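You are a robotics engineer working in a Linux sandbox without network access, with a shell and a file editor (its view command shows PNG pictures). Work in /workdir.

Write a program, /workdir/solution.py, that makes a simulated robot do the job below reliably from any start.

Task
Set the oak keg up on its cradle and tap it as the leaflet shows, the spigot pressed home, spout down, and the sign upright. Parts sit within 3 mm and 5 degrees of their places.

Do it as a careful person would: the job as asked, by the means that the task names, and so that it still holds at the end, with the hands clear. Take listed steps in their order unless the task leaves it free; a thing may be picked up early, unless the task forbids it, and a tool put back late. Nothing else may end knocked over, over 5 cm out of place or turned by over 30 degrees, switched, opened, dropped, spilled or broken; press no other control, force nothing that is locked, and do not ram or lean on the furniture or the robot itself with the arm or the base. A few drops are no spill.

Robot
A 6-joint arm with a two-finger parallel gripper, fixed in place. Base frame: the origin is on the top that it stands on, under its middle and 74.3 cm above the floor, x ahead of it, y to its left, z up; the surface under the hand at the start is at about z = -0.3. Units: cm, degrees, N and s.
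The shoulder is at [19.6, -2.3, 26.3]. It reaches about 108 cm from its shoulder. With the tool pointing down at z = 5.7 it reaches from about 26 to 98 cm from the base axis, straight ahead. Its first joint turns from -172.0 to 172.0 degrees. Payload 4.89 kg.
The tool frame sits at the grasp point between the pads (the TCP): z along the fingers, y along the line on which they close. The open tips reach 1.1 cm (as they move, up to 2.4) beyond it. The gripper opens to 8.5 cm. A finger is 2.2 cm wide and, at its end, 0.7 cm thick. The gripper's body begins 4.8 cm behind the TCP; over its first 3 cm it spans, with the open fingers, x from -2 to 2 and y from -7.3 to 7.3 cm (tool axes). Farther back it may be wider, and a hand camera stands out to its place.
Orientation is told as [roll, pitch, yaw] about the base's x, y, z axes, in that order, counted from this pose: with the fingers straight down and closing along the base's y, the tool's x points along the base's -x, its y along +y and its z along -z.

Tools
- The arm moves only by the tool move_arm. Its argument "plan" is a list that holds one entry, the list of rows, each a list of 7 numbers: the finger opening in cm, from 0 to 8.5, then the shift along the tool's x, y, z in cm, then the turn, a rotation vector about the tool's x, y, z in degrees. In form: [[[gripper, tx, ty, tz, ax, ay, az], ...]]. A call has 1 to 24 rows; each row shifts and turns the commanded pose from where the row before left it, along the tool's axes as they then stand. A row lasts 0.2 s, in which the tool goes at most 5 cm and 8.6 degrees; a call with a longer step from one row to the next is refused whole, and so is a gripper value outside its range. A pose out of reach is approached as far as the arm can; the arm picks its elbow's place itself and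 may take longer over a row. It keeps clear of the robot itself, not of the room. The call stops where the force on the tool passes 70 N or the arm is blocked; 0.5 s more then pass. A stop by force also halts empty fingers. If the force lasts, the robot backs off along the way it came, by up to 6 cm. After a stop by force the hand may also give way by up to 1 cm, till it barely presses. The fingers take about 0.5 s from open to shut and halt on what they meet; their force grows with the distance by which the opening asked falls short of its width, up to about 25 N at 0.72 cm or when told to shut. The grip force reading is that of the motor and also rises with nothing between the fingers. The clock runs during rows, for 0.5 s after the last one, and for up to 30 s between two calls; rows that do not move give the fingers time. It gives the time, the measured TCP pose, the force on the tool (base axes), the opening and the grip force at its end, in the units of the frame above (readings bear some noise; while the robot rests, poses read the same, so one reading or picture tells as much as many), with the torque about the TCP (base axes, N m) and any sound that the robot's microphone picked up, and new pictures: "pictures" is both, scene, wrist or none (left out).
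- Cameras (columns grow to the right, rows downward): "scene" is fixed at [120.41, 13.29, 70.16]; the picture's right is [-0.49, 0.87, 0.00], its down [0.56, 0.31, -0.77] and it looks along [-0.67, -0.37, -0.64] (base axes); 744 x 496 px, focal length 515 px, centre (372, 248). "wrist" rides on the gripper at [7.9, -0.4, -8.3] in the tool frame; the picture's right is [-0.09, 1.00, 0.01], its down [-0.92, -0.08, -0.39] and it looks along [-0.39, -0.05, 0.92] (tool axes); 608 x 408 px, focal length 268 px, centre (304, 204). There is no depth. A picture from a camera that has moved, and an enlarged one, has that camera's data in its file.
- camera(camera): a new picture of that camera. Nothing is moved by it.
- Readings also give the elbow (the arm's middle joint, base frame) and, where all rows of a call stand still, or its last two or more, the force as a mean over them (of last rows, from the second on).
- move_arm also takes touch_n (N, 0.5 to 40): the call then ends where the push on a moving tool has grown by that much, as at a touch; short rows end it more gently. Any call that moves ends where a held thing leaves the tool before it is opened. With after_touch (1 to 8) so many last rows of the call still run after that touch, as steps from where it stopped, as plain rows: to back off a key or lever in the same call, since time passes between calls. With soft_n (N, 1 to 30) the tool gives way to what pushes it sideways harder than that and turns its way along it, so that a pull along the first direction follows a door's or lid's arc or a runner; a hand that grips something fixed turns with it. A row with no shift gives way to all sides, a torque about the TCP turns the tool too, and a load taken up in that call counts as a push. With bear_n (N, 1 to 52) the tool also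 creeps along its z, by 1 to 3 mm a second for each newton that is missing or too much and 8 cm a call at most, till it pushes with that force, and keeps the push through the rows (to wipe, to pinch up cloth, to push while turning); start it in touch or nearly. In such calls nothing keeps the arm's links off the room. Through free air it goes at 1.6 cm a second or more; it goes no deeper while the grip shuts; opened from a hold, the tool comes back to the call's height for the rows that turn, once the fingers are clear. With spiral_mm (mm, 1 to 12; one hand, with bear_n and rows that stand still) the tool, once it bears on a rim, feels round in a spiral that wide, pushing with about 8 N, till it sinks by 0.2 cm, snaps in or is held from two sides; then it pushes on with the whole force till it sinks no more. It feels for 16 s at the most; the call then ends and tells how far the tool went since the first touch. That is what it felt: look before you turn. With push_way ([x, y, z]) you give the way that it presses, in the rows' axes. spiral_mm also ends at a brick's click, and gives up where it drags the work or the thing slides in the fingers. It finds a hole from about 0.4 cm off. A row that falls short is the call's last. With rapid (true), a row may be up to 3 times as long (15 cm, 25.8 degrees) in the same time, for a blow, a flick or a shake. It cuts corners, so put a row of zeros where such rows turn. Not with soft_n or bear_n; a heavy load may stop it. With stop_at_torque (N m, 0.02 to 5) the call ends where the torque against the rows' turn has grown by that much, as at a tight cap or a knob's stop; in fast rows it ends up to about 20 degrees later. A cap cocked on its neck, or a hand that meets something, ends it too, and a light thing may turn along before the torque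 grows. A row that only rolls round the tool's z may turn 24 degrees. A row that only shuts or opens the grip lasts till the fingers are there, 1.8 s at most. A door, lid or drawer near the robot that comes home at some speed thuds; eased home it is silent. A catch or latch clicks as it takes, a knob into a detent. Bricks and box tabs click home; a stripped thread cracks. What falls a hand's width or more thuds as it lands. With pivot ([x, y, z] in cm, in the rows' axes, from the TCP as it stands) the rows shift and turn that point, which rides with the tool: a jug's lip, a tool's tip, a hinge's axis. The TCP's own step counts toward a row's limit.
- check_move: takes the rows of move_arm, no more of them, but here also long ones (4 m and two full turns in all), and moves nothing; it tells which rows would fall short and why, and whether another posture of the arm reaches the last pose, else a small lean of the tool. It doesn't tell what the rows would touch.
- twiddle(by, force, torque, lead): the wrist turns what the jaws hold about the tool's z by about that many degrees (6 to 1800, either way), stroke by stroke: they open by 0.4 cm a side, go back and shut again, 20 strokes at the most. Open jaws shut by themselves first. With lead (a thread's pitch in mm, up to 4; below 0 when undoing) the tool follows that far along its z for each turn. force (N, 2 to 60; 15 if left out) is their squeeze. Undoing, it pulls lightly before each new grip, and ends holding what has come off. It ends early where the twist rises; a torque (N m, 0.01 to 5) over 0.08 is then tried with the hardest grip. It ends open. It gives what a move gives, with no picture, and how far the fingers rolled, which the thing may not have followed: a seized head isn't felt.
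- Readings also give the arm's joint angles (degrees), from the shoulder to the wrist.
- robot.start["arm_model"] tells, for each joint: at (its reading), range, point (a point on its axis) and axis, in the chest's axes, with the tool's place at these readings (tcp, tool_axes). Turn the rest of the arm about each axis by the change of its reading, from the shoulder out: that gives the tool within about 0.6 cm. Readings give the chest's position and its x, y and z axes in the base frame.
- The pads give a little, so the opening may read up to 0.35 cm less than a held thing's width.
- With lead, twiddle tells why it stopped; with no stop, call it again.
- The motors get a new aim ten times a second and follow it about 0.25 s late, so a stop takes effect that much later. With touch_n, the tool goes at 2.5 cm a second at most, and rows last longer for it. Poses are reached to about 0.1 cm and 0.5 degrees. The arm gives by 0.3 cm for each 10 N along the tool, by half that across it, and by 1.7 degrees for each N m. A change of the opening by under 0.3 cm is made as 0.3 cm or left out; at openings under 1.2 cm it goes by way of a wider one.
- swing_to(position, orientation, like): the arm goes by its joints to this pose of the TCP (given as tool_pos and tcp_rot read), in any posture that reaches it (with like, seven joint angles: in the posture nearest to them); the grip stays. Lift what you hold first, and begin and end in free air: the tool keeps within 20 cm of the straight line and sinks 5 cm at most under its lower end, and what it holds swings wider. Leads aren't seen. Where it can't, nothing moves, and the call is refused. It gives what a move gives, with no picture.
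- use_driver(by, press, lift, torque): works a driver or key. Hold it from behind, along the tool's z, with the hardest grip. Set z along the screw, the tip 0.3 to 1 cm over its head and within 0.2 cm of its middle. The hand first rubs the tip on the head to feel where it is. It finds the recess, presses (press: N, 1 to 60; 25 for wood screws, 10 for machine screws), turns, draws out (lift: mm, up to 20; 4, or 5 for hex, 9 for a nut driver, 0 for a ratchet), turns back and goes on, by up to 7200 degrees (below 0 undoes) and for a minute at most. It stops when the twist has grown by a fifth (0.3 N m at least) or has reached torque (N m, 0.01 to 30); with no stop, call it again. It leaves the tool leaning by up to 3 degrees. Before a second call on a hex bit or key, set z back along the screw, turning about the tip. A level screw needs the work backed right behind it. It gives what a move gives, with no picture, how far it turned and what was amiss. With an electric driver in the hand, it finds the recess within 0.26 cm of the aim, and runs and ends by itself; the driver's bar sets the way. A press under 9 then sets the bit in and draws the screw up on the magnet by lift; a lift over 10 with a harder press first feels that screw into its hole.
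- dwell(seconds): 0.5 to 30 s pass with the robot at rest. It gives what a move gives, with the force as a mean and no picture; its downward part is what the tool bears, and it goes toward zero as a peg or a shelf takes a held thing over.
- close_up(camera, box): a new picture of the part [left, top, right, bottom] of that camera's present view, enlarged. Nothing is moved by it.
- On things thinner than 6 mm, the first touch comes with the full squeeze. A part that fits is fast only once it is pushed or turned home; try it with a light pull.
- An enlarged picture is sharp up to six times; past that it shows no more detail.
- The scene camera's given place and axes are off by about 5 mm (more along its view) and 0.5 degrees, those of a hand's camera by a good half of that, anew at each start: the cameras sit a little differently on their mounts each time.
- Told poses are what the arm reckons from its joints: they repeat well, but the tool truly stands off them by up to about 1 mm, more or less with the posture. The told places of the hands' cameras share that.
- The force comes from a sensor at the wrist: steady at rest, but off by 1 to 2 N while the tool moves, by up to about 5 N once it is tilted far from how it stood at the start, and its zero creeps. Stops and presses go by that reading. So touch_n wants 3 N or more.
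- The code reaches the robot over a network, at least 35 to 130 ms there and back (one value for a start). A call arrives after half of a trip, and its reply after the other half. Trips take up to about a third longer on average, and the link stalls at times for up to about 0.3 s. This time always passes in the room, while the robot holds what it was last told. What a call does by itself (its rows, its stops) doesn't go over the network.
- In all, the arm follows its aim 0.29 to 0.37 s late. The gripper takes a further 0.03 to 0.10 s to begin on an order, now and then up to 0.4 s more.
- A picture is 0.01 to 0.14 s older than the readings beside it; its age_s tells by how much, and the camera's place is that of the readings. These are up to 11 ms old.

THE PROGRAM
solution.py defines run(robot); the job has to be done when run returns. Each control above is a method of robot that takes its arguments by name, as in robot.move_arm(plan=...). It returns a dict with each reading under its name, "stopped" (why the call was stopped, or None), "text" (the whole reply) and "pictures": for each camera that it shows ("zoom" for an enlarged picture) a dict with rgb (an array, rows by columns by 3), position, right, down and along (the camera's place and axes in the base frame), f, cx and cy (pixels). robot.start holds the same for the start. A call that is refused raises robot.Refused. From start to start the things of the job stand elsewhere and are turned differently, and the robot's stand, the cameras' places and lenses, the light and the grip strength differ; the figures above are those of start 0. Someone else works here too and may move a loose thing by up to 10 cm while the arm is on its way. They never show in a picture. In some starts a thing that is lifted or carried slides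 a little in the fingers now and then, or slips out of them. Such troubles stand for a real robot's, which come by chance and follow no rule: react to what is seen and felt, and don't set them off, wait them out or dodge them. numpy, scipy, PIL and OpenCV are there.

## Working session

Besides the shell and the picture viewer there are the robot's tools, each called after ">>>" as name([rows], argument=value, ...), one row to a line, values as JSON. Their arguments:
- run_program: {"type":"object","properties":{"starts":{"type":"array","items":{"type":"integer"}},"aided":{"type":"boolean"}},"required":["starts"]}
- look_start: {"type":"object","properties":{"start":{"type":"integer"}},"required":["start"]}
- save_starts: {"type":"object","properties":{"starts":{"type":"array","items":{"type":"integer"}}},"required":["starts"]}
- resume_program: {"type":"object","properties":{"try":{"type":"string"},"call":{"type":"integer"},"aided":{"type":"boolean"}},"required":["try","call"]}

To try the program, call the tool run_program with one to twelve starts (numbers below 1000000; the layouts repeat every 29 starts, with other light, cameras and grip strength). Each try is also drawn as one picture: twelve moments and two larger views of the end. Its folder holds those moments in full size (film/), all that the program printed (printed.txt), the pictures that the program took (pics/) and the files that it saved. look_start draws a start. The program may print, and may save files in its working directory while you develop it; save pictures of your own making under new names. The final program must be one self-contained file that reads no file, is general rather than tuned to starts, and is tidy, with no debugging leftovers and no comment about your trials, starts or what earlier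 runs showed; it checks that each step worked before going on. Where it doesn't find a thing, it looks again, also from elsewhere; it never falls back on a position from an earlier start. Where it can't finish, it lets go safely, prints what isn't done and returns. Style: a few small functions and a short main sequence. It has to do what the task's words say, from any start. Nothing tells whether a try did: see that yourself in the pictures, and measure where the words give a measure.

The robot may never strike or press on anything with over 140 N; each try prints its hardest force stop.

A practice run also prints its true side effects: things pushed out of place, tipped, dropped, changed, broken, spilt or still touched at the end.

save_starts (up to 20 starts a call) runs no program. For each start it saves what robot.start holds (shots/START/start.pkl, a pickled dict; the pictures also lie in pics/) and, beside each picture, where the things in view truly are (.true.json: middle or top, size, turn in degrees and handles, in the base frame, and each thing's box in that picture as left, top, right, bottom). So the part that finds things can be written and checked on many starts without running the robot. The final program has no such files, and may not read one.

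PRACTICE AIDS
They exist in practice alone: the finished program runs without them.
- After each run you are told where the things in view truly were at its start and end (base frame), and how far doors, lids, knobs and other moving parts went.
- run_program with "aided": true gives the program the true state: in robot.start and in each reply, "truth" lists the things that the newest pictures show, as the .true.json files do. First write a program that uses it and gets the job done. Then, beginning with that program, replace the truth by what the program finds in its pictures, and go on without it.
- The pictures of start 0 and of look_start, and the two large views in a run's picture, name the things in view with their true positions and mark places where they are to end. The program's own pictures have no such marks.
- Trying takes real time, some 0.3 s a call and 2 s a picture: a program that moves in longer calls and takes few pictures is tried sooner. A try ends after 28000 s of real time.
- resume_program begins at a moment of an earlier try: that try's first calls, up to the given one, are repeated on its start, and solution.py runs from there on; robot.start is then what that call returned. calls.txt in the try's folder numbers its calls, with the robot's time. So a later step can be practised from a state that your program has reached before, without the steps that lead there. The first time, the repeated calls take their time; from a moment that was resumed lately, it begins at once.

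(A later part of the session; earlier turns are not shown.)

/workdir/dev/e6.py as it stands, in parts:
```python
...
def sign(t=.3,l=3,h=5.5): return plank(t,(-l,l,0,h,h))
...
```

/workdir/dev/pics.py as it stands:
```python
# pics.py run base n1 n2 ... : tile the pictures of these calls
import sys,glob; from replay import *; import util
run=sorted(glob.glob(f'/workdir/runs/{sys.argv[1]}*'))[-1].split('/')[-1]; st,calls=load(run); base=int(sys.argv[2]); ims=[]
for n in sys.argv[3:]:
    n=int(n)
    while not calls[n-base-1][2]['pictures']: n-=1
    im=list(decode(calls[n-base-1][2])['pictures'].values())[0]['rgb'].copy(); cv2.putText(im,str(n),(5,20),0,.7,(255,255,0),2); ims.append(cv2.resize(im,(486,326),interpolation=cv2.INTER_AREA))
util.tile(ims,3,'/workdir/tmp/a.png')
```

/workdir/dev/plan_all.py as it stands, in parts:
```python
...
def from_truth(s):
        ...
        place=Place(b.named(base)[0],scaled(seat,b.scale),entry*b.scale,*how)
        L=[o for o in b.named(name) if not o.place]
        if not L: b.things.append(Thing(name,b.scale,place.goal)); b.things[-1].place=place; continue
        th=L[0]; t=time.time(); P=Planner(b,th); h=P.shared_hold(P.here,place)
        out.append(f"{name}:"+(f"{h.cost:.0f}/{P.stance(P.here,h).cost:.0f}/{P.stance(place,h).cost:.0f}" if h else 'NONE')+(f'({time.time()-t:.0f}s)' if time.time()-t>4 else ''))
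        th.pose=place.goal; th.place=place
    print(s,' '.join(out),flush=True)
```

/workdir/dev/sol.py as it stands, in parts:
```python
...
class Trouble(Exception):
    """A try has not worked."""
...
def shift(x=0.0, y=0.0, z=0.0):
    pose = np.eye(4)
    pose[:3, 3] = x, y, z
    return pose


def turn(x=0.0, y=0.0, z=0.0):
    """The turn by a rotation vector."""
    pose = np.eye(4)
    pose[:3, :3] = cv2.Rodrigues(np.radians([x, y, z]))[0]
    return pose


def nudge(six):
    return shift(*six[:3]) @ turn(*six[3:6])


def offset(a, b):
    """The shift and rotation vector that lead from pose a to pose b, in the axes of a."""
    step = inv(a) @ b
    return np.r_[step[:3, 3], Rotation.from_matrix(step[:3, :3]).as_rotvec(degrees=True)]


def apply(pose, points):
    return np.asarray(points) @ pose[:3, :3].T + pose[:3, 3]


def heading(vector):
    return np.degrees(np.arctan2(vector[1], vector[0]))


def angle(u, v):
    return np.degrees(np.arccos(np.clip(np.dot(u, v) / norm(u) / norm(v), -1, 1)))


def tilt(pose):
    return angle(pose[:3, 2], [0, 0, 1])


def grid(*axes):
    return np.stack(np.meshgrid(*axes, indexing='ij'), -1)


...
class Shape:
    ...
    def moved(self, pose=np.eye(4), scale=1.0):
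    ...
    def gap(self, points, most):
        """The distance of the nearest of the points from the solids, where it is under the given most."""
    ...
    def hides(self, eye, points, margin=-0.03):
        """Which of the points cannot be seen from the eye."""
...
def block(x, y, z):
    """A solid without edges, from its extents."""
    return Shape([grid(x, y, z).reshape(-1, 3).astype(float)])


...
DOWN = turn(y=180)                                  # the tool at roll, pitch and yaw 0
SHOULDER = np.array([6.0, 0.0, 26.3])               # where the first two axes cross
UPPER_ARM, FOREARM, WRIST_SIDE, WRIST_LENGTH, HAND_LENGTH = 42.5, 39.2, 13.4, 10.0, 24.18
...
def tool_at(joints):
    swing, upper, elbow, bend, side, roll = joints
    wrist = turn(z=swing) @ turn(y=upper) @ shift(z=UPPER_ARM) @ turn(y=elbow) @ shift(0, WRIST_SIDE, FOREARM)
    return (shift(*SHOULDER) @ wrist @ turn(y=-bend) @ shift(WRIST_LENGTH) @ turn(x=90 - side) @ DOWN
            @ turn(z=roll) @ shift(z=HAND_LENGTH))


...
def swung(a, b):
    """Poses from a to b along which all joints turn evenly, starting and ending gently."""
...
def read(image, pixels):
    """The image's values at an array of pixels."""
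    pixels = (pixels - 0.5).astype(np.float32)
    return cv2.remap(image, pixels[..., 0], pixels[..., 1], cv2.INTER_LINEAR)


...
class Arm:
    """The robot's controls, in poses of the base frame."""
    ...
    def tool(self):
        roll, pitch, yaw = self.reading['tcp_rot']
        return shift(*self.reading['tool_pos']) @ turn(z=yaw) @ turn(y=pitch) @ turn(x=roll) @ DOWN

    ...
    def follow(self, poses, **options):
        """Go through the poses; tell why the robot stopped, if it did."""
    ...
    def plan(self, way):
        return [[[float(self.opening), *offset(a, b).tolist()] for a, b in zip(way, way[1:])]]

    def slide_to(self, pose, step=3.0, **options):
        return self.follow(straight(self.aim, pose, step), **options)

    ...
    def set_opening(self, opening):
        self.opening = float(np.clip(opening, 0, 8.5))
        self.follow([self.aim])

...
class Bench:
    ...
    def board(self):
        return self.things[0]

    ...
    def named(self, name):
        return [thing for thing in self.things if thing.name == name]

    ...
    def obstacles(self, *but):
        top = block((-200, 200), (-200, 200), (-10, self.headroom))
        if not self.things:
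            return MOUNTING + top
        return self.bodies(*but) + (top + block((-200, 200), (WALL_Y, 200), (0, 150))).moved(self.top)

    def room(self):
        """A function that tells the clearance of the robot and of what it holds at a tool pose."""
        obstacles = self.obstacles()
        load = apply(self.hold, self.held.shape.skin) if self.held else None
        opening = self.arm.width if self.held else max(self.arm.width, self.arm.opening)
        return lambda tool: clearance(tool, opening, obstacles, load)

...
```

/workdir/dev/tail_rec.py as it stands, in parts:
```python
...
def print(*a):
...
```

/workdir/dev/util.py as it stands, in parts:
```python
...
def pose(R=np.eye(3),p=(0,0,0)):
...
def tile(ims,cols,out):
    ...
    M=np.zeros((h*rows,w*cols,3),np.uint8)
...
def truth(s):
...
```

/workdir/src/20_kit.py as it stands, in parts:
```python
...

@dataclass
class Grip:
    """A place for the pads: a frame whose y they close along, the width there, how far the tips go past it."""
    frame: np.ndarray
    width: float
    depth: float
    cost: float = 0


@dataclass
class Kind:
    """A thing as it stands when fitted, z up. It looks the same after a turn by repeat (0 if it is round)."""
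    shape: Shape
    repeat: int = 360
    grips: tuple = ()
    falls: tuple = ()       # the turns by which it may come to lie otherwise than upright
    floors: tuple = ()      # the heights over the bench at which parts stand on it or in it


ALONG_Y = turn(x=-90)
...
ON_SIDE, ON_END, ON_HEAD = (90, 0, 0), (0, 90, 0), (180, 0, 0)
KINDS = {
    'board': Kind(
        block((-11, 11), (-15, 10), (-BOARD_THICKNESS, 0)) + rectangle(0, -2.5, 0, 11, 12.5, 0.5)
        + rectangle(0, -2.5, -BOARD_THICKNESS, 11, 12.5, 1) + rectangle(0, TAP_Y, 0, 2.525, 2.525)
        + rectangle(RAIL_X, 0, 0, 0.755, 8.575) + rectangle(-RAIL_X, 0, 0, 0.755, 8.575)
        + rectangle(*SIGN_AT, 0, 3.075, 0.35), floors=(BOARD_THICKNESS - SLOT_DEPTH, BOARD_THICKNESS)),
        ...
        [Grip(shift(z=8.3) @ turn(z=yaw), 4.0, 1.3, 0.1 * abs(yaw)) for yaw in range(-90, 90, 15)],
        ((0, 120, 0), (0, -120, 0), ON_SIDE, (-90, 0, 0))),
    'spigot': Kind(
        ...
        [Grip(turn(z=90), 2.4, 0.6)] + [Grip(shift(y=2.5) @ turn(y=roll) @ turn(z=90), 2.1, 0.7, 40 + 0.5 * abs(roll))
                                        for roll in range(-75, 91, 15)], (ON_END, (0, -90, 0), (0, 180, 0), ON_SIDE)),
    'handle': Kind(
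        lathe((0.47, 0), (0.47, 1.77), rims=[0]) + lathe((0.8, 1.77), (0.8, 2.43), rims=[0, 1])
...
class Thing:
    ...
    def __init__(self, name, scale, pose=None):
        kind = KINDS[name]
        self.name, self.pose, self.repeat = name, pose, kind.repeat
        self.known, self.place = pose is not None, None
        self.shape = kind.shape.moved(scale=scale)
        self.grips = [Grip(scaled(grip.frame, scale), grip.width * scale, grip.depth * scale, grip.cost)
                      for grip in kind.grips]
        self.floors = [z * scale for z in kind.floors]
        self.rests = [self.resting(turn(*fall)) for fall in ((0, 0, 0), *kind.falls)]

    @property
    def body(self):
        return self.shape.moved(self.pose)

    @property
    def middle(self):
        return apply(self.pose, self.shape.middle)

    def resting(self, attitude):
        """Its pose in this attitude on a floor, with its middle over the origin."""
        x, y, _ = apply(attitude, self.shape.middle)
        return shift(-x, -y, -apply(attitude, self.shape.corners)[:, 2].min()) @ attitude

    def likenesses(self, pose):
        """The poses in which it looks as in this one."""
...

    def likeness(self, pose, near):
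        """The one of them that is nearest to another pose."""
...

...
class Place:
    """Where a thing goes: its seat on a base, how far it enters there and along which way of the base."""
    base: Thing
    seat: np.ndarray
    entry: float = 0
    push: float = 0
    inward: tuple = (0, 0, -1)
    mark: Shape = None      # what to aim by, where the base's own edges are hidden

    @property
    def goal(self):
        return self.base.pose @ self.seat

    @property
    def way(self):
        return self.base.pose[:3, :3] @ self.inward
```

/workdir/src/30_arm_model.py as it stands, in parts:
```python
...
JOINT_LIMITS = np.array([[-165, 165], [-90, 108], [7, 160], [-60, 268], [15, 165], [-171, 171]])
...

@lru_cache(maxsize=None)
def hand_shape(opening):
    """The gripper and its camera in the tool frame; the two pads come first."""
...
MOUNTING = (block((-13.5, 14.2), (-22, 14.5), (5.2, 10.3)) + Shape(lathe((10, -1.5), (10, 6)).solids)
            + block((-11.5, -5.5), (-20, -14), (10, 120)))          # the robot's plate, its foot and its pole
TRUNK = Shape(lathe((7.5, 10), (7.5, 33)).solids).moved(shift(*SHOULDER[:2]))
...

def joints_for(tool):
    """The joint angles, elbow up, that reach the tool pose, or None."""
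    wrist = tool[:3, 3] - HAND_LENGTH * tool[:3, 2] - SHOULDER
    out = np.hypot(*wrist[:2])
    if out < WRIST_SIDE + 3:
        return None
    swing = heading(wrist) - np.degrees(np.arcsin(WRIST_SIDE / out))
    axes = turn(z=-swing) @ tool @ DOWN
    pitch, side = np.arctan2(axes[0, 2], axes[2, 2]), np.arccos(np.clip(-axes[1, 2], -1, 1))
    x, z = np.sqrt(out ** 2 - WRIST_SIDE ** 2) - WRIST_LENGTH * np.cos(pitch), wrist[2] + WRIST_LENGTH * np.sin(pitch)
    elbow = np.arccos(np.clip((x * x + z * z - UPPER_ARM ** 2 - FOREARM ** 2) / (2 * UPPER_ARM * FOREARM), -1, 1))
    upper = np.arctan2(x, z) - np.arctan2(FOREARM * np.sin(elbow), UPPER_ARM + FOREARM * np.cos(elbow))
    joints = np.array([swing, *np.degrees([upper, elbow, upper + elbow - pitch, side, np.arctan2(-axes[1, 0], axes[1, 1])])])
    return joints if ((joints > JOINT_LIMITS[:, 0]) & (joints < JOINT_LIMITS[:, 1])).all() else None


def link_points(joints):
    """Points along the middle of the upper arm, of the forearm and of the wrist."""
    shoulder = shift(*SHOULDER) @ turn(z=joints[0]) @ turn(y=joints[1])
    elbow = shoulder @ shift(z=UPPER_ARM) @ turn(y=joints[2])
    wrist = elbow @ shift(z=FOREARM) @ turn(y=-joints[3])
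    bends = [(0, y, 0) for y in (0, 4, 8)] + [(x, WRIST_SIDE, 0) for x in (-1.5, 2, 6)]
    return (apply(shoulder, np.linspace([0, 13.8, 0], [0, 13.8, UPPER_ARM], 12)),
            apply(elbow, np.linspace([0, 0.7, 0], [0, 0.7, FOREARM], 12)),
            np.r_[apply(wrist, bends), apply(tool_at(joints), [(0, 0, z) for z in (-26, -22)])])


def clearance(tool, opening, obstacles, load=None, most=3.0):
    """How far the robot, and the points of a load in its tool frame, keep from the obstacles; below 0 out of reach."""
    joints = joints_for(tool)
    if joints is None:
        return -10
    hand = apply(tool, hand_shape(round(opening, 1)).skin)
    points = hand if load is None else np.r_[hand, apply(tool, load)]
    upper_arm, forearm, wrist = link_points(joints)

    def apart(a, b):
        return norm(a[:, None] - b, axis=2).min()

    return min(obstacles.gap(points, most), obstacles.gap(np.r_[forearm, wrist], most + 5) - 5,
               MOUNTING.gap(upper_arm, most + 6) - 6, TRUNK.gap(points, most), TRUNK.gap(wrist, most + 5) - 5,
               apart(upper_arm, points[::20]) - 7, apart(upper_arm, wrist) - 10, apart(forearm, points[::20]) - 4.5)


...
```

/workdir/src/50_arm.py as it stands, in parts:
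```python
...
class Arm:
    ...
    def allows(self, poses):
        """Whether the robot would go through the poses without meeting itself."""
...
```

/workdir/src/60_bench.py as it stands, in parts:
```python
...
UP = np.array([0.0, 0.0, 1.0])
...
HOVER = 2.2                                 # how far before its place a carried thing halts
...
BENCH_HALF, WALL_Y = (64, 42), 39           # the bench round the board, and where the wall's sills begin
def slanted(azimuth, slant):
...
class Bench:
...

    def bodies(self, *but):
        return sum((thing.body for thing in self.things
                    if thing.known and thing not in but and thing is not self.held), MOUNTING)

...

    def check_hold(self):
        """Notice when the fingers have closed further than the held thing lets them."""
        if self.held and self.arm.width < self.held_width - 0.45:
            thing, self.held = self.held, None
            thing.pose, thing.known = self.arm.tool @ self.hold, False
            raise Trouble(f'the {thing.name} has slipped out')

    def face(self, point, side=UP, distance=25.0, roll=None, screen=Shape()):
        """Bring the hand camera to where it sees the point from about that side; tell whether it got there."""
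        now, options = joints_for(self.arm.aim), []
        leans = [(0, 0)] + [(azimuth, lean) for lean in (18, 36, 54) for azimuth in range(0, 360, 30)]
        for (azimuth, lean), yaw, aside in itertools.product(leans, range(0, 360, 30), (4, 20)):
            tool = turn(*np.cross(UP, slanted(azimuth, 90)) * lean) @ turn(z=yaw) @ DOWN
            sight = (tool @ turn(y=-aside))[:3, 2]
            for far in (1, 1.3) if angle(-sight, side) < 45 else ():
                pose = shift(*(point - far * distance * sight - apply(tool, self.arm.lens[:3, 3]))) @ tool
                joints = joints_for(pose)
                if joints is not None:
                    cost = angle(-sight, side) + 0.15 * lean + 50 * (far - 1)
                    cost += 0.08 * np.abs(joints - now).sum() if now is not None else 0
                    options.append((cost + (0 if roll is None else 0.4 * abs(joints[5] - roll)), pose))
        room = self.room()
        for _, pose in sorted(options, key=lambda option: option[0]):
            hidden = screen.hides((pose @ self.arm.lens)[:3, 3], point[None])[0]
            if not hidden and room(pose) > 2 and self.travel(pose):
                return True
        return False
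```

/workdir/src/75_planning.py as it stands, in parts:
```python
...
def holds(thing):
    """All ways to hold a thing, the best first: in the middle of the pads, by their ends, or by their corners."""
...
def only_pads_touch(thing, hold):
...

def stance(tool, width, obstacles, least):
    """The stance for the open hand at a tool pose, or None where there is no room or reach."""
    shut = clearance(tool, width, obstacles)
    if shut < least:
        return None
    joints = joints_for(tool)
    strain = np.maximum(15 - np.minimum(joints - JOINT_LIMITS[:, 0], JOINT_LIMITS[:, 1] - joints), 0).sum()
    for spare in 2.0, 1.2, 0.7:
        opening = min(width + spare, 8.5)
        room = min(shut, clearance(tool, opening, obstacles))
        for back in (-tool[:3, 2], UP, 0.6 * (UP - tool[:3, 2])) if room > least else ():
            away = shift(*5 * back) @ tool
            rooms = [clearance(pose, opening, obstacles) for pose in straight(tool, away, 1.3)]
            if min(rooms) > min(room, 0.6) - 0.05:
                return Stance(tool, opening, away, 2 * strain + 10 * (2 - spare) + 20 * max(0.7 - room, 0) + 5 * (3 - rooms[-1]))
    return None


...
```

```bash
cd /workdir/dev && cat > t7.py <<'E'
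from plan_all import *
np.set_printoptions(precision=1,suppress=True,linewidth=200)
for s in range(20):
    b=from_truth(s); B=b.board.pose; tap=apply(B,np.array([0,-11.2,6.65])*b.scale)
    d=tap[:2]-SHOULDER[:2]
    print(s,'board',B[:3,3],round(heading(B[:3,0])),'tap',tap,'r',round(norm(d),1),'angle of keg axis to radial',round((heading(B[:3,1])-heading(d)+180)%360-180), 'keg r',round(norm(b.named('keg')[0].pose[:2,3]-SHOULDER[:2])),'spigot r',round(norm(b.named('spigot')[0].pose[:2,3]-SHOULDER[:2])))
E
OMP_NUM_THREADS=1 python3 t7.py; python3 -c "
import util,cv2
util.tile([cv2.imread(f'/workdir/shots/{s}/pics/000_scene.png')[...,::-1] for s in (6,8,10,18)],2,'/workdir/tmp/a.png')"
```

```text
0 board [ 54.5 -28.3   1.2] -178 tap [ 54.2 -17.9   7.4] r 51.4 angle of keg axis to radial -68 keg r 78 spigot r 51
1 board [ 36.1 -43.2   0.8] -87 tap [ 25.1 -43.8   7.3] r 47.8 angle of keg axis to radial 69 keg r 33 spigot r 73
2 board [ 59.1 -14.3   0.6] -46 tap [ 51.3 -21.9   7. ] r 50.3 angle of keg axis to radial 70 keg r 35 spigot r 75
3 board [25.4 46.5  1.2] -83 tap [15.1 45.3  7.4] r 46.1 angle of keg axis to radial -72 keg r 73 spigot r 45
4 board [ 53.3 -20.7   0.9] -173 tap [ 52.  -10.3   7.2] r 47.1 angle of keg axis to radial -70 keg r 74 spigot r 47
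5 board [ 80.2 -27.5   0.7] -178 tap [ 79.9 -16.7   7.1] r 75.7 angle of keg axis to radial -75 keg r 102 spigot r 70
6 board [ 34.7 -15.2   1.1] -89 tap [ 24.  -15.4   7.5] r 23.7 angle of keg axis to radial 41 keg r 29 spigot r 51
7 board [ 49.1 -34.7   0.8] 175 tap [ 50.  -24.4   7. ] r 50.3 angle of keg axis to radial -66 keg r 77 spigot r 51
8 board [35.1 -8.   1.4] -84 tap [24.1 -9.2  7.9] r 20.3 angle of keg axis to radial 33 keg r 31 spigot r 48
9 board [57.9 -8.5  0.8] -43 tap [ 50.9 -16.1   7. ] r 47.7 angle of keg axis to radial 67 keg r 34 spigot r 73
10 board [59.8 -7.3  1.2] -41 tap [ 52.9 -15.2   7.4] r 49.3 angle of keg axis to radial 67 keg r 35 spigot r 74
11 board [ 29.4 -50.1   1.6] -94 tap [ 18.4 -49.3   8.1] r 50.9 angle of keg axis to radial 72 keg r 35 spigot r 75
12 board [ 48.4 -32.4   1.2] 179 tap [ 48.6 -21.3   7.7] r 47.6 angle of keg axis to radial -64 keg r 75 spigot r 50
13 board [49.4  1.5  0.8] -141 tap [42.8  9.6  7. ] r 38.0 angle of keg axis to radial -66 keg r 65 spigot r 41
14 board [ 53.  -23.    0.7] 178 tap [ 53.3 -12.    7.2] r 48.8 angle of keg axis to radial -78 keg r 76 spigot r 45
15 board [ 47.5 -36.2   1.4] 176 tap [ 48.3 -25.1   8. ] r 49.2 angle of keg axis to radial -63 keg r 76 spigot r 52
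16 board [58.2 14.   0.6] -134 tap [50.5 21.3  6.9] r 49.4 angle of keg axis to radial -70 keg r 76 spigot r 49
17 board [ 29.  -51.5   1.3] -95 tap [ 18.6 -50.5   7.5] r 52.1 angle of keg axis to radial 71 keg r 36 spigot r 77
18 board [ 43.7 -39.2   1.5] 174 tap [ 44.8 -28.4   7.9] r 48.1 angle of keg axis to radial -60 keg r 75 spigot r 52
19 board [ 47.9 -34.7   1.4] 176 tap [ 48.7 -24.3   7.6] r 49.1 angle of keg axis to radial -64 keg r 76 spigot r 51
```

```bash
cd /workdir && cat > dev/e9.py <<'E'

def flipped_joints(tool):
    wrist = tool[:3, 3] - HAND_LENGTH * tool[:3, 2] - SHOULDER
    out = np.hypot(*wrist[:2])
    swing = heading(wrist) - np.degrees(np.arcsin(WRIST_SIDE / out))
    axes = turn(z=-swing) @ tool @ DOWN
    s=-1
    pitch, side = np.arctan2(axes[0, 2], axes[2, 2])+np.pi, s*np.arccos(np.clip(-axes[1, 2], -1, 1))
    x, z = np.sqrt(out ** 2 - WRIST_SIDE ** 2) - WRIST_LENGTH * np.cos(pitch), wrist[2] + WRIST_LENGTH * np.sin(pitch)
    elbow = np.arccos(np.clip((x * x + z * z - UPPER_ARM ** 2 - FOREARM ** 2) / (2 * UPPER_ARM * FOREARM), -1, 1))
    upper = np.arctan2(x, z) - np.arctan2(FOREARM * np.sin(elbow), UPPER_ARM + FOREARM * np.cos(elbow))
    return np.array([swing, *np.degrees([upper, elbow, upper + elbow - pitch, side, np.arctan2(-s*axes[1, 0], s*axes[1, 1])])])
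def run(robot):
    np.set_printoptions(precision=1,suppress=True,linewidth=200)
    arm=Arm(robot); arm.set_opening(2.4)
    B=shift(24.1,-9.2,7.9)@turn(z=-84)
    T=B@shift(z=1.7)@turn(z=90)@DOWN
    if (T[:3,0]@B[:3,1])>0: T=T@turn(z=180)
    for y in (0,-2.2):
        print(y, flipped_joints(B@shift(y=y)@inv(B)@T), robot.check_move(plan=arm.plan([arm.aim,B@shift(y=y)@inv(B)@T]))['text'][:600])
    j0=np.array([-60,-5,95,90,90,0.]); j1=np.array([-60,15,105,-50,-90,flipped_joints(T)[5]])
    print(arm.follow(swung(arm.aim,tool_at(j0))))
    P=[tool_at(j) for j in np.linspace(j0,j1,48)]; print(min(p[2,3] for p in P))
    for i in range(0,48,8):
        print(arm.follow(P[i:i+8]),arm.reading['joint angles'],arm.reading['time_s'])
    if arm.reading['joint angles'][5]>0: return
    j2=flipped_joints(shift(z=3)@B@shift(y=4)@inv(B)@T)
    print(arm.follow([tool_at(j) for j in np.linspace(j1,j2,24)]),arm.reading['joint angles'])
    for y in (2,1,0,-1,-2,-3,-4):
        g=B@shift(y=y)@inv(B)@T
        print(y,arm.slide_to(g),arm.reading['joint angles'],offset(g,arm.tool))
    robot.camera(camera='scene')
E
cat dev/sol.py dev/e9.py > solution.py
```

```text
(no output)
```

>>> run_program(starts=[8], aided=true)

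```text
start 8: the program ran to its end; ended at 33 s after 19 calls; force stops 0; side effects: none; picture: runs/017_start8/film.png
truly, at the start (base frame, cm): cradle rail middle [65.5, -40.8, 1.8], turned -115.0 degrees; cradle saddle middle [39.8, -29.4, 2.5], turned -71.0 degrees; cradle rail middle [19.5, -32.5, 1.8], turned 18.0 degrees; cradle saddle middle [29.4, -48.5, 2.5], turned 135.0 degrees; small oak keg middle [31.4, 16.8, 7.7], turned -84.0 degrees; spigot handle middle [53.9, -33.2, 1.8], turned -35.0 degrees; vent peg middle [46.8, -51.8, 1.5], turned -96.0 degrees; copper drip dish middle [45.1, 7.0, 1.0], turned 93.0 degrees; chalk sign middle [48.1, -45.3, 2.9], turned -84.0 degrees; wooden spigot middle [50.1, -23.1, 2.9], turned -84.0 degrees; keg leaflet middle [63.3, -4.5, 12.7], turned -78.0 degrees
truly, at the end (base frame, cm): cradle rail middle [65.5, -40.8, 1.8], turned -115.0 degrees; cradle saddle middle [39.8, -29.4, 2.5], turned -71.0 degrees; cradle rail middle [19.5, -32.5, 1.8], turned 18.0 degrees; cradle saddle middle [29.4, -48.5, 2.5], turned 135.0 degrees; small oak keg middle [31.4, 16.8, 7.7], turned -84.0 degrees; spigot handle middle [53.9, -33.2, 1.8], turned -35.0 degrees; vent peg middle [46.8, -51.8, 1.5], turned -96.0 degrees; copper drip dish middle [45.1, 7.0, 1.0], turned 93.0 degrees; chalk sign middle [48.1, -45.3, 2.9], turned -84.0 degrees; wooden spigot middle [50.1, -23.1, 2.9], turned -84.0 degrees; keg leaflet middle [63.3, -4.5, 12.7], turned -78.0 degrees
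0 [-68.2   9.  142.7 -28.4 -90.  105.8] would fall short: row 1 (row 1: the arm would meet the robot's body; short by 6.4 cm and 1.0 degrees; another posture of the arm reaches the last pose)
-2.2 [-77.1   6.3 146.2 -27.5 -90.   96.9] would fall short: row 1 (row 1: the arm would meet the robot's body; short by 7.9 cm and 2.0 degrees; another posture of the arm reaches the last pose)
None
22.202714372780907
None [-59.9, -1.9, 0.0, 96.3, 69.0, 63.4, 15.7] 7.2
None [-60.0, 1.5, 0.0, 98.1, 45.4, 32.6, 33.9] 9.6
None [-60.1, 4.8, 0.0, 99.8, 21.1, 1.9, 51.7] 12.1
None [-60.0, 8.1, 0.0, 101.7, -2.3, -28.7, 69.7] 14.6
None [-60.1, 11.5, 0.0, 103.3, -26.2, -59.3, 87.8] 17.1
None [-60.0, 14.9, 0.0, 105.1, -49.9, -89.9, 105.6] 19.5
None [-56.1, 8.3, 0.0, 135.1, -36.2, -89.9, 117.8]
2 None [-61.1, 11.5, 0.0, 139.3, -29.2, -90.2, 112.8] [-0.1  0.   0.1  0.1  0.1 -0.1]
1 None [-64.3, 10.3, 0.0, 140.9, -28.7, -90.2, 109.6] [-0.1  0.   0.1  0.1  0.1 -0.1]
0 None [-67.8, 9.2, 0.0, 142.6, -28.2, -90.2, 106.1] [-0.   0.   0.1  0.1  0.1 -0.1]
-1 None [-71.6, 7.9, 0.0, 144.2, -27.8, -90.2, 102.3] [-0.  -0.   0.1  0.1  0.1 -0.1]
-2 None [-75.8, 6.7, 0.0, 145.8, -27.4, -90.2, 98.1] [-0.  -0.   0.1  0.1  0.2 -0.1]
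-3 None [-78.5, 5.9, 0.0, 146.9, -27.2, -90.2, 95.3] [-0.4  0.1  0.1  0.1  0.2 -0.1]
-4 None [-78.5, 5.9, 0.0, 146.9, -27.2, -90.2, 95.4] [-1.4  0.   0.1  0.1  0.2 -0.1]
```

>>> save_starts(starts=[39,47])

```text
shots/39: start.pkl, pics/000_scene.true.json, pics/000_wrist.true.json
shots/47: start.pkl, pics/000_scene.true.json, pics/000_wrist.true.json
```

```bash
cd /workdir/dev && python3 -c "
import util
for a,b in ((10,39),(18,47)):
  for s in (a,b): print(s,[(t['name'][-6:],[round(x,1) for x in t['centre']],round(t['yaw'])) for t in util.truth(s)][:7])
"
```

```text
10 [('e rail', [98.5, -7.7, 1.6], 5), ('saddle', [61.8, -39.4, 2.3], 91), ('e rail', [78.0, -35.7, 1.6], -34), ('saddle', [106.0, -25.1, 2.3], 66), ('ak keg', [40.2, 7.9, 7.3], -41), ('handle', [87.1, -10.2, 1.6], 39), ('n bung', [30.0, 17.9, 0.9], -124)]
39 [('e rail', [98.5, -7.7, 1.6], 5), ('saddle', [61.8, -39.4, 2.3], 91), ('e rail', [78.0, -35.7, 1.6], -34), ('saddle', [106.0, -25.1, 2.3], 66), ('ak keg', [40.2, 7.9, 7.3], -41), ('handle', [87.1, -10.2, 1.6], 39), ('n bung', [30.0, 17.9, 0.9], -124)]
18 [('e rail', [16.5, -61.9, 1.8], -157), ('saddle', [36.6, -18.2, 2.5], 160), ('e rail', [23.6, -36.4, 1.8], 97), ('saddle', [12.5, -31.0, 2.5], -12), ('ak keg', [68.6, -40.8, 7.7], 174), ('handle', [-2.4, -30.3, 1.9], 109), ('n bung', [60.4, -29.2, 1.1], 168)]
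47 [('e rail', [16.5, -61.9, 1.8], -157), ('saddle', [36.6, -18.2, 2.5], 160), ('e rail', [23.6, -36.4, 1.8], 97), ('saddle', [12.5, -31.0, 2.5], -12), ('ak keg', [68.6, -40.8, 7.7], 174), ('handle', [-2.4, -30.3, 1.9], 109), ('n bung', [60.4, -29.2, 1.1], 168)]
```

```bash
cd /workdir && ./L 011 | grep -E "found|calib|keg" | head -20; cd dev; python3 - <<'E'
import re,subprocess
t=open('/workdir/runs/011_start7/log.txt').read()
n=int(re.search(r'\[(\d+)\] DBG found sign',t).group(1)); k=int(re.search(r'\[(\d+)\] DBG keg',t).group(1))
subprocess.run(['python3','pics.py','011','0',str(n),str(n-3),str(k),str(k-3),'283','280'])
E
```

```text
[22] calib 6 [-0.08 -0.466 -0.235 0.269 -0.033 0.459 0.065 -0.063 -0.094 0.14 -0.169] 0.9188210305520769 0.9324736486913718
[69] calib 8 [-0.004 -0.014 0.001 -0.025 0. 0.511 0.046 -0.083 -0.119 0.081 -0.176] 2.515973284880735 0.9327189035167404
[75] keg 0.81688775885634
[81] found rack [0.3 0.05 0.03 0.03] 0.88 [26.25 -43.81 0.69] 0.5
[87] found stand [0.29 0.03 0.02 0.02] 0.84 [9.99 -40.34 0.04] 1.1
[93] found rail [0.39 0.35 0.09 0.07] 0.88 [32.26 -13.6 1.15] 0.3
[99] found rail [0.35 0.07 0.06 0.06] 0.85 [29.39 -32.98 1.21] 0.5
[105] found saddle [0.34 0.32 0.04 0.03] 0.86 [20.12 -59.24 1.9] 0.4
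[111] found saddle [0.32 0.03 0.02 0.01] 0.91 [52.7 -13.6 1.82] 0.3
[117] found spigot [0.15 0.05 0.04 0.02] 0.9 [31.16 -46.38 2.23] 3.0
[124] found dish [0.51 0.02 0.01 0.01] 0.92 [75.53 -17.28 0.41] 0.1
[130] found bung [0.4 0.02 0.02 0.01] 0.93 [60.19 -47.54 0.53] 0.2
[136] found peg [0.44 0.05 0.04 0.02] 0.92 [6.52 -35.72 0.87] 0.6
[142] found sign [0.3 0.07 0.05 0.04] 0.86 [9.98 -40.38 2.17] 0.4
[148] found handle [0.26 0.21 0.2 0.18] 0.94 [26.18 -53.66 1.21] 0.7
[261] ==== keg
[265] before keg [0.05 -0.01 -0.04 -0.06 0.02 0.04] 0.9 lean 2 cost 0 0
[283] inspected keg [-0.02 -0.09 -0.01 -0.16 -0.07 -0.01] 0.83
```

View /workdir/tmp/a.png

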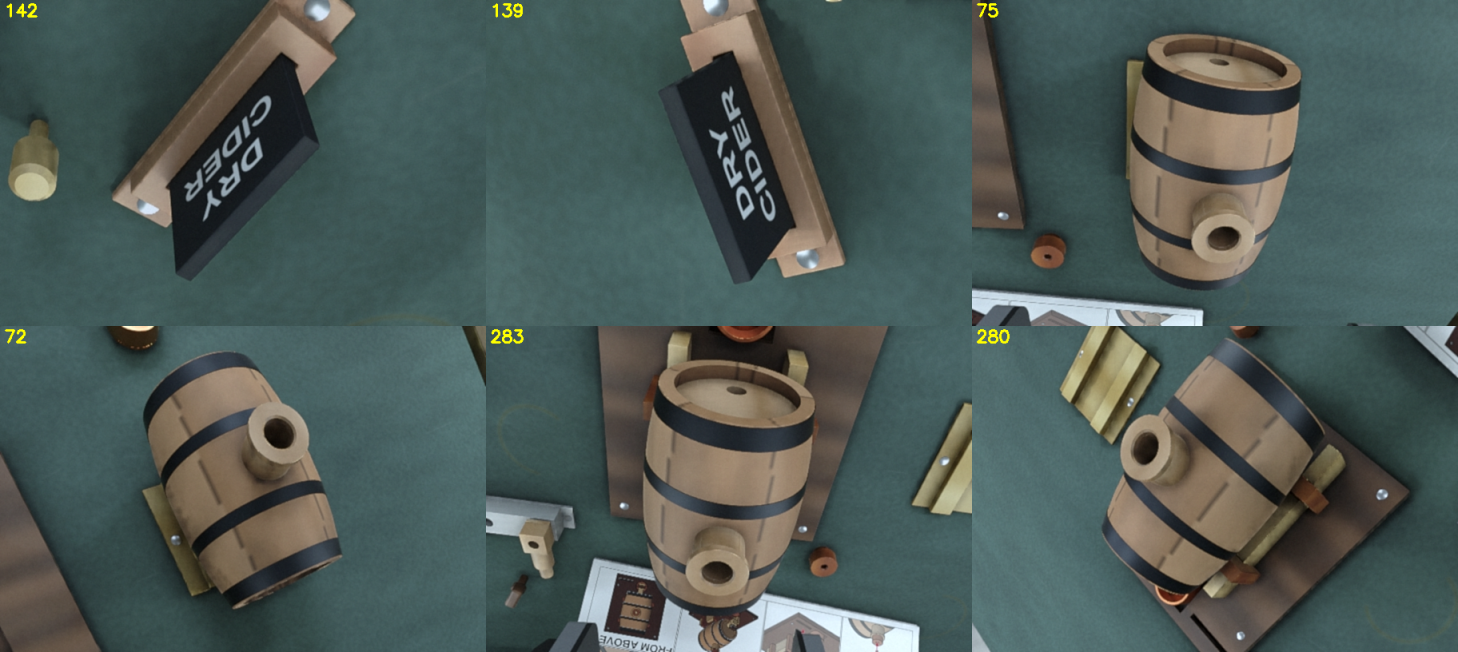

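```bash
cd /workdir && cp -r src src_v2 && python3 - <<'E'
s=open('src/30_arm_model.py').read()
a=s.index('def joints_for'); b=s.index('def link_points')
s=s[:a]+'''def joints_for(tool, posture=1):
    """The joint angles, elbow up, for a tool pose; in posture -1 the wrist is turned over."""
    wrist = tool[:3, 3] - HAND_LENGTH * tool[:3, 2] - SHOULDER
    out = np.hypot(*wrist[:2])
    if out < WRIST_SIDE + 1:
        return np.zeros(6)
    swing = heading(wrist) - np.degrees(np.arcsin(WRIST_SIDE / out))
    axes = turn(z=-swing) @ tool @ DOWN
    pitch = np.arctan2(axes[0, 2], axes[2, 2]) + np.pi * (posture < 0)
    side, roll = posture * np.arccos(np.clip(-axes[1, 2], -1, 1)), np.arctan2(-posture * axes[1, 0], posture * axes[1, 1])
    x, z = np.sqrt(out ** 2 - WRIST_SIDE ** 2) - WRIST_LENGTH * np.cos(pitch), wrist[2] + WRIST_LENGTH * np.sin(pitch)
    elbow = np.arccos(np.clip((x * x + z * z - UPPER_ARM ** 2 - FOREARM ** 2) / (2 * UPPER_ARM * FOREARM), -1, 1))
    upper = np.arctan2(x, z) - np.arctan2(FOREARM * np.sin(elbow), UPPER_ARM + FOREARM * np.cos(elbow))
    return np.array([swing, *np.degrees([upper, elbow, upper + elbow - pitch, side, roll])])


def leeway(joints):
    """How far each joint keeps from its limits; below 0 for a pose out of reach."""
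    joints = np.r_[joints[:4], abs(joints[4]), joints[5]]
    return np.minimum(joints - JOINT_LIMITS[:, 0], JOINT_LIMITS[:, 1] - joints)


'''+s[b:]
a=s.index('def clearance')
s=s[:a]+'''def clearance(joints, opening, obstacles, load=None, most=3.0):
    """How far the robot, and the points of a load in its tool frame, keep from the obstacles; below 0 out of reach."""
    if np.delete(leeway(joints), 4).min() < -2:
        return -10
    tool = tool_at(joints)
    hand = apply(tool, hand_shape(round(opening, 1)).skin)
    points = hand if load is None else np.r_[hand, apply(tool, load)]
    upper_arm, forearm, wrist = link_points(joints)

    def apart(a, b):
        return norm(a[:, None] - b, axis=2).min()

    return min(obstacles.gap(points, most), obstacles.gap(np.r_[forearm, wrist], most + 5) - 5,
               MOUNTING.gap(upper_arm, most + 6) - 6, TRUNK.gap(points, most), TRUNK.gap(wrist, most + 5) - 5,
               apart(upper_arm, points[::20]) - 8, apart(upper_arm, wrist) - 10, apart(forearm, points[::20]) - 4.5)


def straight(a, b, step=3.0, turn_step=6.0):
    """Poses along the straight way from a to b, without a."""
    way = offset(a, b)
    count = int(max(norm(way[:3]) / step, norm(way[3:]) / turn_step)) + 1
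    return [a @ nudge(way * i / count) for i in range(1, count + 1)]


def swung(first, last):
    """Joint angles that turn evenly from the first to the last, starting and ending gently."""
    coarse = [tool_at(joints) for joints in np.linspace(first, last, 9)]
    steps = np.array([offset(p, q) for p, q in zip(coarse, coarse[1:])])
    count = int(8 * max(norm(steps[:, :3], axis=1).max() / 4.2, norm(steps[:, 3:], axis=1).max() / 7.5)) + 1
    shares = np.cumsum([0.33, 0.67] + [1] * max(count - 2, 0) + [0.67, 0.33])
    return [first + (last - first) * share / shares[-1] for share in shares]


def route(first, last, room):
    """Joint angles from the first to the last at which room(joints) stays as ample as can be, or None."""
    ends = [(tool_at(joints)[:3, 3], room(joints) - 0.1) for joints in (first, last)]

    def clear(way):
        return all(room(joints) >= min(ample, *(need + 0.15 * norm(tool_at(joints)[:3, 3] - end) for end, need in ends))
                   for joints in way)

    def exits(joints):
        pose = tool_at(joints)
        outward = np.r_[pose[:2, 3] - SHOULDER[:2], 0] / norm(pose[:2, 3] - SHOULDER[:2])
        ways = [(up + 1.5 * abs(out), straight(pose, shift(*(outward * out + [0, 0, up])) @ pose)) for up, out in
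                [(0, 0), (5, 0), (10, 0), (17, 0), (26, 0), (8, 8), (8, -8), (20, 14), (20, -14), (2, 12)]]
        ways = [(cost, [joints_for(one, np.sign(joints[4])) for one in poses]) for cost, poses in ways]
        return [(cost, way) for cost, way in ways if clear(way)]

    for ample in 2.5, 1.2, 0.5:
        pairs = sorted(itertools.product(exits(first), exits(last)), key=lambda pair: pair[0][0] + pair[1][0])
        for detour in [None] + list(itertools.product((-10, 15), (70, 100), (0, -90, 90))):
            for (_, out), (_, back) in pairs:
                middle = (out[-1] + back[-1]) / 2
                by = [np.r_[middle[0], detour[:2], middle[3:5], detour[2]]] if detour else []
                swing = [joints for a, b in itertools.pairwise([out[-1], *by, back[-1]]) for joints in swung(a, b)]
                if clear(swing[::5]) and clear(swing):
                    return out + out[-1:] + swing + back[-1:] + back[::-1] + [last]
    return None


'''
open('src/30_arm_model.py','w').write(s)
E
python3 --version
```

```text
Python 3.13.15
```

```bash
cd /workdir && python3 - <<'E'
def sub(f,a,b,n=1):
    s=open(f).read(); assert a in s,(f,a); open(f,'w').write(s.replace(a,b) if n==0 else s.replace(a,b,n))
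sub('src/30_arm_model.py',"for (_, out), (_, back) in pairs:","for (_, out), (_, back) in pairs[::len(pairs) // 5 + 1 if detour else 1]:")
sub('src/50_arm.py','''    @property
    def width(self):''','''    @property
    def joints(self):
        return joints_for(self.aim, 1 if self.reading['joint angles'][5] > 0 else -1)

    @property
    def width(self):''')
# kit
sub('src/20_kit.py',"    floors: tuple = ()      # the heights over the bench at which parts stand on it or in it\n",
"    floors: tuple = ()      # the heights over the bench at which parts stand on it or in it\n    stands: bool = True     # whether it stays upright without a holder\n")
sub('src/20_kit.py',"ON_SIDE, (-90, 0, 0))),","ON_SIDE, (-90, 0, 0)), stands=False),")
sub('src/20_kit.py',"for roll in range(-75, 91, 15)], (ON_END, (0, -90, 0), (0, 180, 0), ON_SIDE)),","for roll in range(-75, 91, 15)],\n        (ON_END, (0, -90, 0), (0, 180, 0), ON_SIDE), stands=False),")
sub('src/20_kit.py',"        self.known, self.place = pose is not None, None\n","""        self.known = pose is not None
        self.home, self.place = None, None          # the pose in which it was found, and where it is to go
        self.fitted, self.tries = False, 0
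""")
sub('src/20_kit.py','''    """Where a thing goes: its seat on a base, how far it enters there and along which way of the base."""''',
'''    """Where a thing goes: its seat on a base, how far it enters there, with what push and along which way."""''')
sub('src/20_kit.py','''        return self.base.pose[:3, :3] @ self.inward
''','''        return self.base.pose[:3, :3] @ self.inward

    def miss(self, thing):
        """How far, and by what angle, the thing is off this place."""
        goal = thing.likeness(self.goal, thing.pose)
        return norm(thing.middle - apply(goal, thing.shape.middle)), norm(offset(goal, thing.pose)[3:])
''')
# bench
s=open('src/60_bench.py').read()
a=s.index('    def bodies'); b=s.index('    def check_hold')
s=s[:a]+'''    def riders(self, base):
        """The things that are fitted on a part, and those on them."""
        on_it = [thing for thing in self.things if thing.fitted and thing.place.base is base and base.grips]
        return [one for thing in on_it for one in [thing] + self.riders(thing)]

    def loose(self):
        return [thing for thing in self.things if thing.grips and thing.known and not thing.fitted]

    def bodies(self, *but):
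        but += self.held, *self.riders(self.held)
        return sum((thing.body for thing in self.things if thing.known and thing not in but), MOUNTING)

    def obstacles(self, *but):
        top = block((-200, 200), (-200, 200), (-10, self.headroom))
        if not self.things:
            return MOUNTING + top
        return self.bodies(*but) + (top + block((-200, 200), (WALL_Y, 200), (0, 150))).moved(self.top)

    def room(self):
        """A function that tells the clearance of the robot and of what it holds; low over the bench it counts less."""
        obstacles, floor = self.obstacles(), self.top[2, 3] if self.things else 0
        load = apply(self.hold, self.held.shape.skin) if self.held else np.array([[0, 0, 2.0]])
        opening = self.arm.width if self.held else max(self.arm.width, self.arm.opening)
        return lambda joints: min(clearance(joints, opening, obstacles, load),
                                  1.2 + 0.18 * (apply(tool_at(joints), load)[:, 2].min() - floor))

    def travel(self, tool, posture=1):
        """Go to a tool pose by a clear way; tell whether there is one."""
        poses = [tool_at(joints) for joints in route(self.arm.joints, joints_for(tool, posture), self.room()) or ()]
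        if not poses or not self.arm.allows(poses):
            return False
        stopped = self.arm.follow(poses)
        self.check_hold()
        if stopped:
            raise Trouble(f'the arm was stopped: {stopped}')
        return True

    def keep_above(self, headroom):
        """Rise over things up to that height, wherever they may be, and stay there from now on."""
        rise = self.top[2, 3] + headroom + 6 - self.arm.aim[2, 3]
        if rise > 0:
            self.travel(shift(z=rise) @ self.arm.aim, np.sign(self.arm.joints[4]))
        self.headroom = headroom

'''+s[b:]
a=s.index("        now, options = joints_for")
s=s[:a]+'''        now, options = self.arm.joints, []
        leans = [(0, 0)] + [(azimuth, lean) for lean in (18, 36, 54) for azimuth in range(0, 360, 30)]
        for (azimuth, lean), yaw, aside in itertools.product(leans, range(0, 360, 30), (4, 20)):
            tool = turn(*np.cross(UP, slanted(azimuth, 90)) * lean) @ turn(z=yaw) @ DOWN
            sight = (tool @ turn(y=-aside))[:3, 2]
            for far in (1, 1.3) if angle(-sight, side) < 45 else ():
                pose = shift(*(point - far * distance * sight - apply(tool, self.arm.lens[:3, 3]))) @ tool
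                joints = joints_for(pose)
                if leeway(joints).min() > 0:
                    cost = angle(-sight, side) + 0.15 * lean + 50 * (far - 1) + 0.08 * np.abs(joints - now).sum()
                    options.append((cost + (0 if roll is None else 0.4 * abs(joints[5] - roll)), pose))
        room = self.room()
        poses = (pose for _, pose in sorted(options, key=lambda option: option[0])
                 if not screen.hides((pose @ self.arm.lens)[:3, 3], point[None])[0] and room(joints_for(pose)) > 2)
        return any(self.travel(pose) for pose in itertools.islice(poses, 8))


'''
open('src/60_bench.py','w').write(s)

s=open('src/75_planning.py').read()
a=s.index('@dataclass\nclass Stance'); b=s.index('@lru_cache(maxsize=None)\ndef holds')
s=s[:a]+'''@dataclass
class Stance:
    """How the hand stands at a thing, where it waits open before or after, and where it holds the thing clear."""
    tool: np.ndarray
    posture: int
    opening: float
    away: np.ndarray
    hover: np.ndarray
    cost: float


'''+s[b:]
a=s.index('def stance(tool')
s=s[:a]+'''def stance(tool, posture, width, place, obstacles, least):
    """The stance for a tool pose at a place, or None where there is no room or reach."""
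    def room(pose, opening):
        return clearance(joints_for(pose, posture), opening, obstacles)

    free = leeway(joints_for(tool, posture))
    if tool[2, 2] > 0.1 or free.min() < 0 or room(tool, width) < least:
        return None
    outs = [aside * np.cross(UP, place.way) - (place.entry + HOVER) * place.way for aside in (0, 4, -4)]
    hover = next((shift(*out) @ tool for out in outs if room(shift(*out) @ tool, width) > least), None)
    for spare in (2.0, 1.2, 0.7) if hover is not None else ():
        opening = min(width + spare, 8.5)
        there = min(room(tool, width), room(tool, opening))
        for back in (-tool[:3, 2], UP, 0.6 * (UP - tool[:3, 2])) if there > least else ():
            away = shift(*5 * back) @ tool
            rooms = [room(pose, opening) for pose in straight(tool, away, 1.3)]
            if min(rooms) > min(there, 0.6) - 0.05:
                cost = 2 * np.maximum(15 - free, 0).sum() + 10 * (2 - spare) + 20 * max(0.7 - there, 0)
                return Stance(tool, posture, opening, away, hover, cost + 5 * (3 - rooms[-1]) + 60 * (posture < 0))
    return None


def stance_at(thing, place, hold, width, obstacles, least=0.1):
    """The best stance for a thing that is held so at a place, or None."""
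    found = [stance(like @ inv(hold), posture, width, place, obstacles, least)
             for like in thing.likenesses(place.goal) for posture in (1, -1)
             if posture > 0 or norm(like[:2, 3] - SHOULDER[:2]) < 40]
    return min(filter(None, found), key=lambda one: one.cost, default=None)


def stops(bench, thing):
    """Places to put a thing down meanwhile: in its holder, or any way up on the roomiest spot near by."""
    others = bench.bodies(thing) + block((-11, 11), (-22, 10), (0, 15)).moved(bench.top)

    def merit(spot):
        reach = norm(spot[:2] - SHOULDER[:2])
        room = others.gap(spot + np.outer([0.2, 6, 12], UP), 16)
        return room - 0.06 * norm(spot - thing.middle) - 0.5 * max(abs(reach - 60) - 12, 0)

    spots = grid(np.arange(-48, 49, 3), np.arange(-18, 19, 3), [0]).reshape(-1, 3)
    spot = bench.top @ shift(*max(spots, key=lambda spot: merit(apply(bench.top, spot))))
    holder = [] if KINDS[thing.name].stands else [Place(bench.board, inv(bench.board.pose) @ thing.home, 1.6, 6)]
    return holder + [Place(bench.board, inv(bench.board.pose) @ spot @ turn(z=yaw) @ rest)
                     for rest in thing.rests[len(holder):]
                     for yaw in range(0, (thing.repeat or 1) if abs(rest[2, 2]) > 0.99 else 360, 90)]


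class Planner:
    """Chooses how to take one thing from where it lies to a place."""

    def __init__(self, bench, thing):
        self.bench, self.thing, self.stances = bench, thing, {}
        self.obstacles = bench.obstacles(thing, *bench.riders(thing))
        self.here = Place(thing, np.eye(4), 1)

    def stance(self, place, hold):
        if (id(place), hold) not in self.stances:
            found = stance_at(self.thing, place, hold.pose, hold.grip.width, self.obstacles)
            far = place is self.here and norm(self.thing.middle[:2] - SHOULDER[:2]) > 85
            self.stances[id(place), hold] = found or far and self.twisted_stance(hold)
        return self.stances[id(place), hold]

    def twisted_stance(self, hold):
        """A stance at a thing that cannot be reached squarely: the closing fingers turn it on the bench."""
        thing = self.thing
        pivot = inv(thing.pose) @ shift(*(thing.pose @ hold.grip.frame)[:3, 3])
        for twist in 15, -15, 25, -25, 35, -35:
            place = Place(thing, pivot @ turn(z=twist) @ inv(pivot), 1)
            found = stance_at(thing, place, hold.pose, min(hold.grip.width + 4, 8), self.obstacles + thing.body)
            if found and self.bench.bodies(thing).gap(apply(place.goal, thing.shape.skin), 1) > 0.5:
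                found.cost += 20 + 2 * abs(twist)
                return found
        return None

    def shared_hold(self, a, b):
        """The best hold that suits both places, or None."""
        best, least = None, np.inf
        for hold in holds(self.thing):
            if hold.cost + 10 < least and only_pads_touch(self.thing, hold) and self.stance(a, hold) and self.stance(b, hold):
                cost = hold.cost + self.stance(a, hold).cost + self.stance(b, hold).cost
                best, least = (hold, cost) if cost < least else (best, least)
        return best

    def next_move(self, places):
        """The hold, the stance to take it, and one of the places or else a stop on the way there; or None."""
        meanwhile = stops(self.bench, self.thing)
        for _ in range(4) if self.shared_hold(self.here, self.here) else ():
            for place in places:
                hold = self.shared_hold(self.here, place)
                if hold:
                    return hold, self.stance(self.here, hold), place
            places = [stop for stop in meanwhile if any(self.shared_hold(place, stop) for place in places)]
        return None


'''
open('src/75_planning.py','w').write(s)
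sub('dev/plan_all.py',"if not o.place]","if not o.fitted]")
sub('dev/plan_all.py',"b.things[-1].place=place;","b.things[-1].place=place; b.things[-1].fitted=True;")
sub('dev/plan_all.py',"th.place=place\n","th.place=place; th.fitted=True\n")
sub('dev/plan_all.py',"if h else 'NONE')","+('F' if min(P.stance(place,h).posture,P.stance(P.here,h).posture)<0 else '')+('T' if norm(offset(th.likeness(th.pose,P.stance(P.here,h).tool@h.pose),P.stance(P.here,h).tool@h.pose)[3:])>5 and th.repeat else '')+(f'L{180-tilt(P.stance(P.here,h).tool):.0f}' if h.cost>30 else '') if h else 'NONE')")
E
./build.sh; cd dev; (OMP_NUM_THREADS=1 timeout 550 python3 plan_all.py 0 1 2 3 4 5 6 7 8 9 > ../tmp/p1.txt 2>&1 &  OMP_NUM_THREADS=1 timeout 550 python3 plan_all.py 10 11 12 13 14 15 16 17 18 19 > ../tmp/p2.txt 2>&1; wait); cat ../tmp/p1.txt ../tmp/p2.txt | sed -E 's/ [a-z]+:[0-9]{1}\/[0-9]{1}\/[0-9]{1}\b//g'
```

```text
0 saddle:18/12/4 saddle:50/24/12L30 bung:24/5/8
1 saddle:10/3/2
2 sign:4/16/4
3 saddle:18/11/4 saddle:18/27/4 handle:23/12/5 bung:53/0/8L30
4 saddle:4/15/0 handle:NONE bung:30/3/11
5 dish:18/5/12 keg:18/7/0 handle:40/29/2L0
6 rail:12/0/25 saddle:10/3/8 dish:18/0/19(17s) keg:0/13/0 spigot:0/3/66F handle:9/0/42 sign:NONE(10s)
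7 rail:4/13/0 peg:24/11/8(7s)
8 rail:4/0/11 saddle:4/0/27 dish:10/0/38(32s) spigot:0/2/66F handle:5/9/68F sign:10/0/18
9 saddle:10/4/1 bung:0/11/8
10 saddle:42/97/12TL20(5s) handle:5/18/6 bung:0/23/8(7s) peg:24/0/8(5s) sign:4/14/5
11 saddle:12/19/1 peg:30/0/10 sign:4/19/4
12 rail:10/13/0 saddle:4/25/0 handle:15/4/4
13 saddle:4/26/0 saddle:10/7/2 handle:45/6/10L50 peg:30/10/11(11s) sign:0/5/25
14 saddle:10/15/2 saddle:22/26/9 dish:10/16/9 sign:4/12/4
15 rail:4/14/0 saddle:106/5/17L60(4s) dish:10/0/9 handle:9/15/2 peg:30/7/10
16 rail:4/20/0 bung:63/11/8L40
17 saddle:10/62/2T handle:23/50/26T sign:4/18/5
18 saddle:4/11/0 handle:33/64/4L40 peg:30/26/11(17s)
19 rail:0/13/0 peg:0/11/8
```

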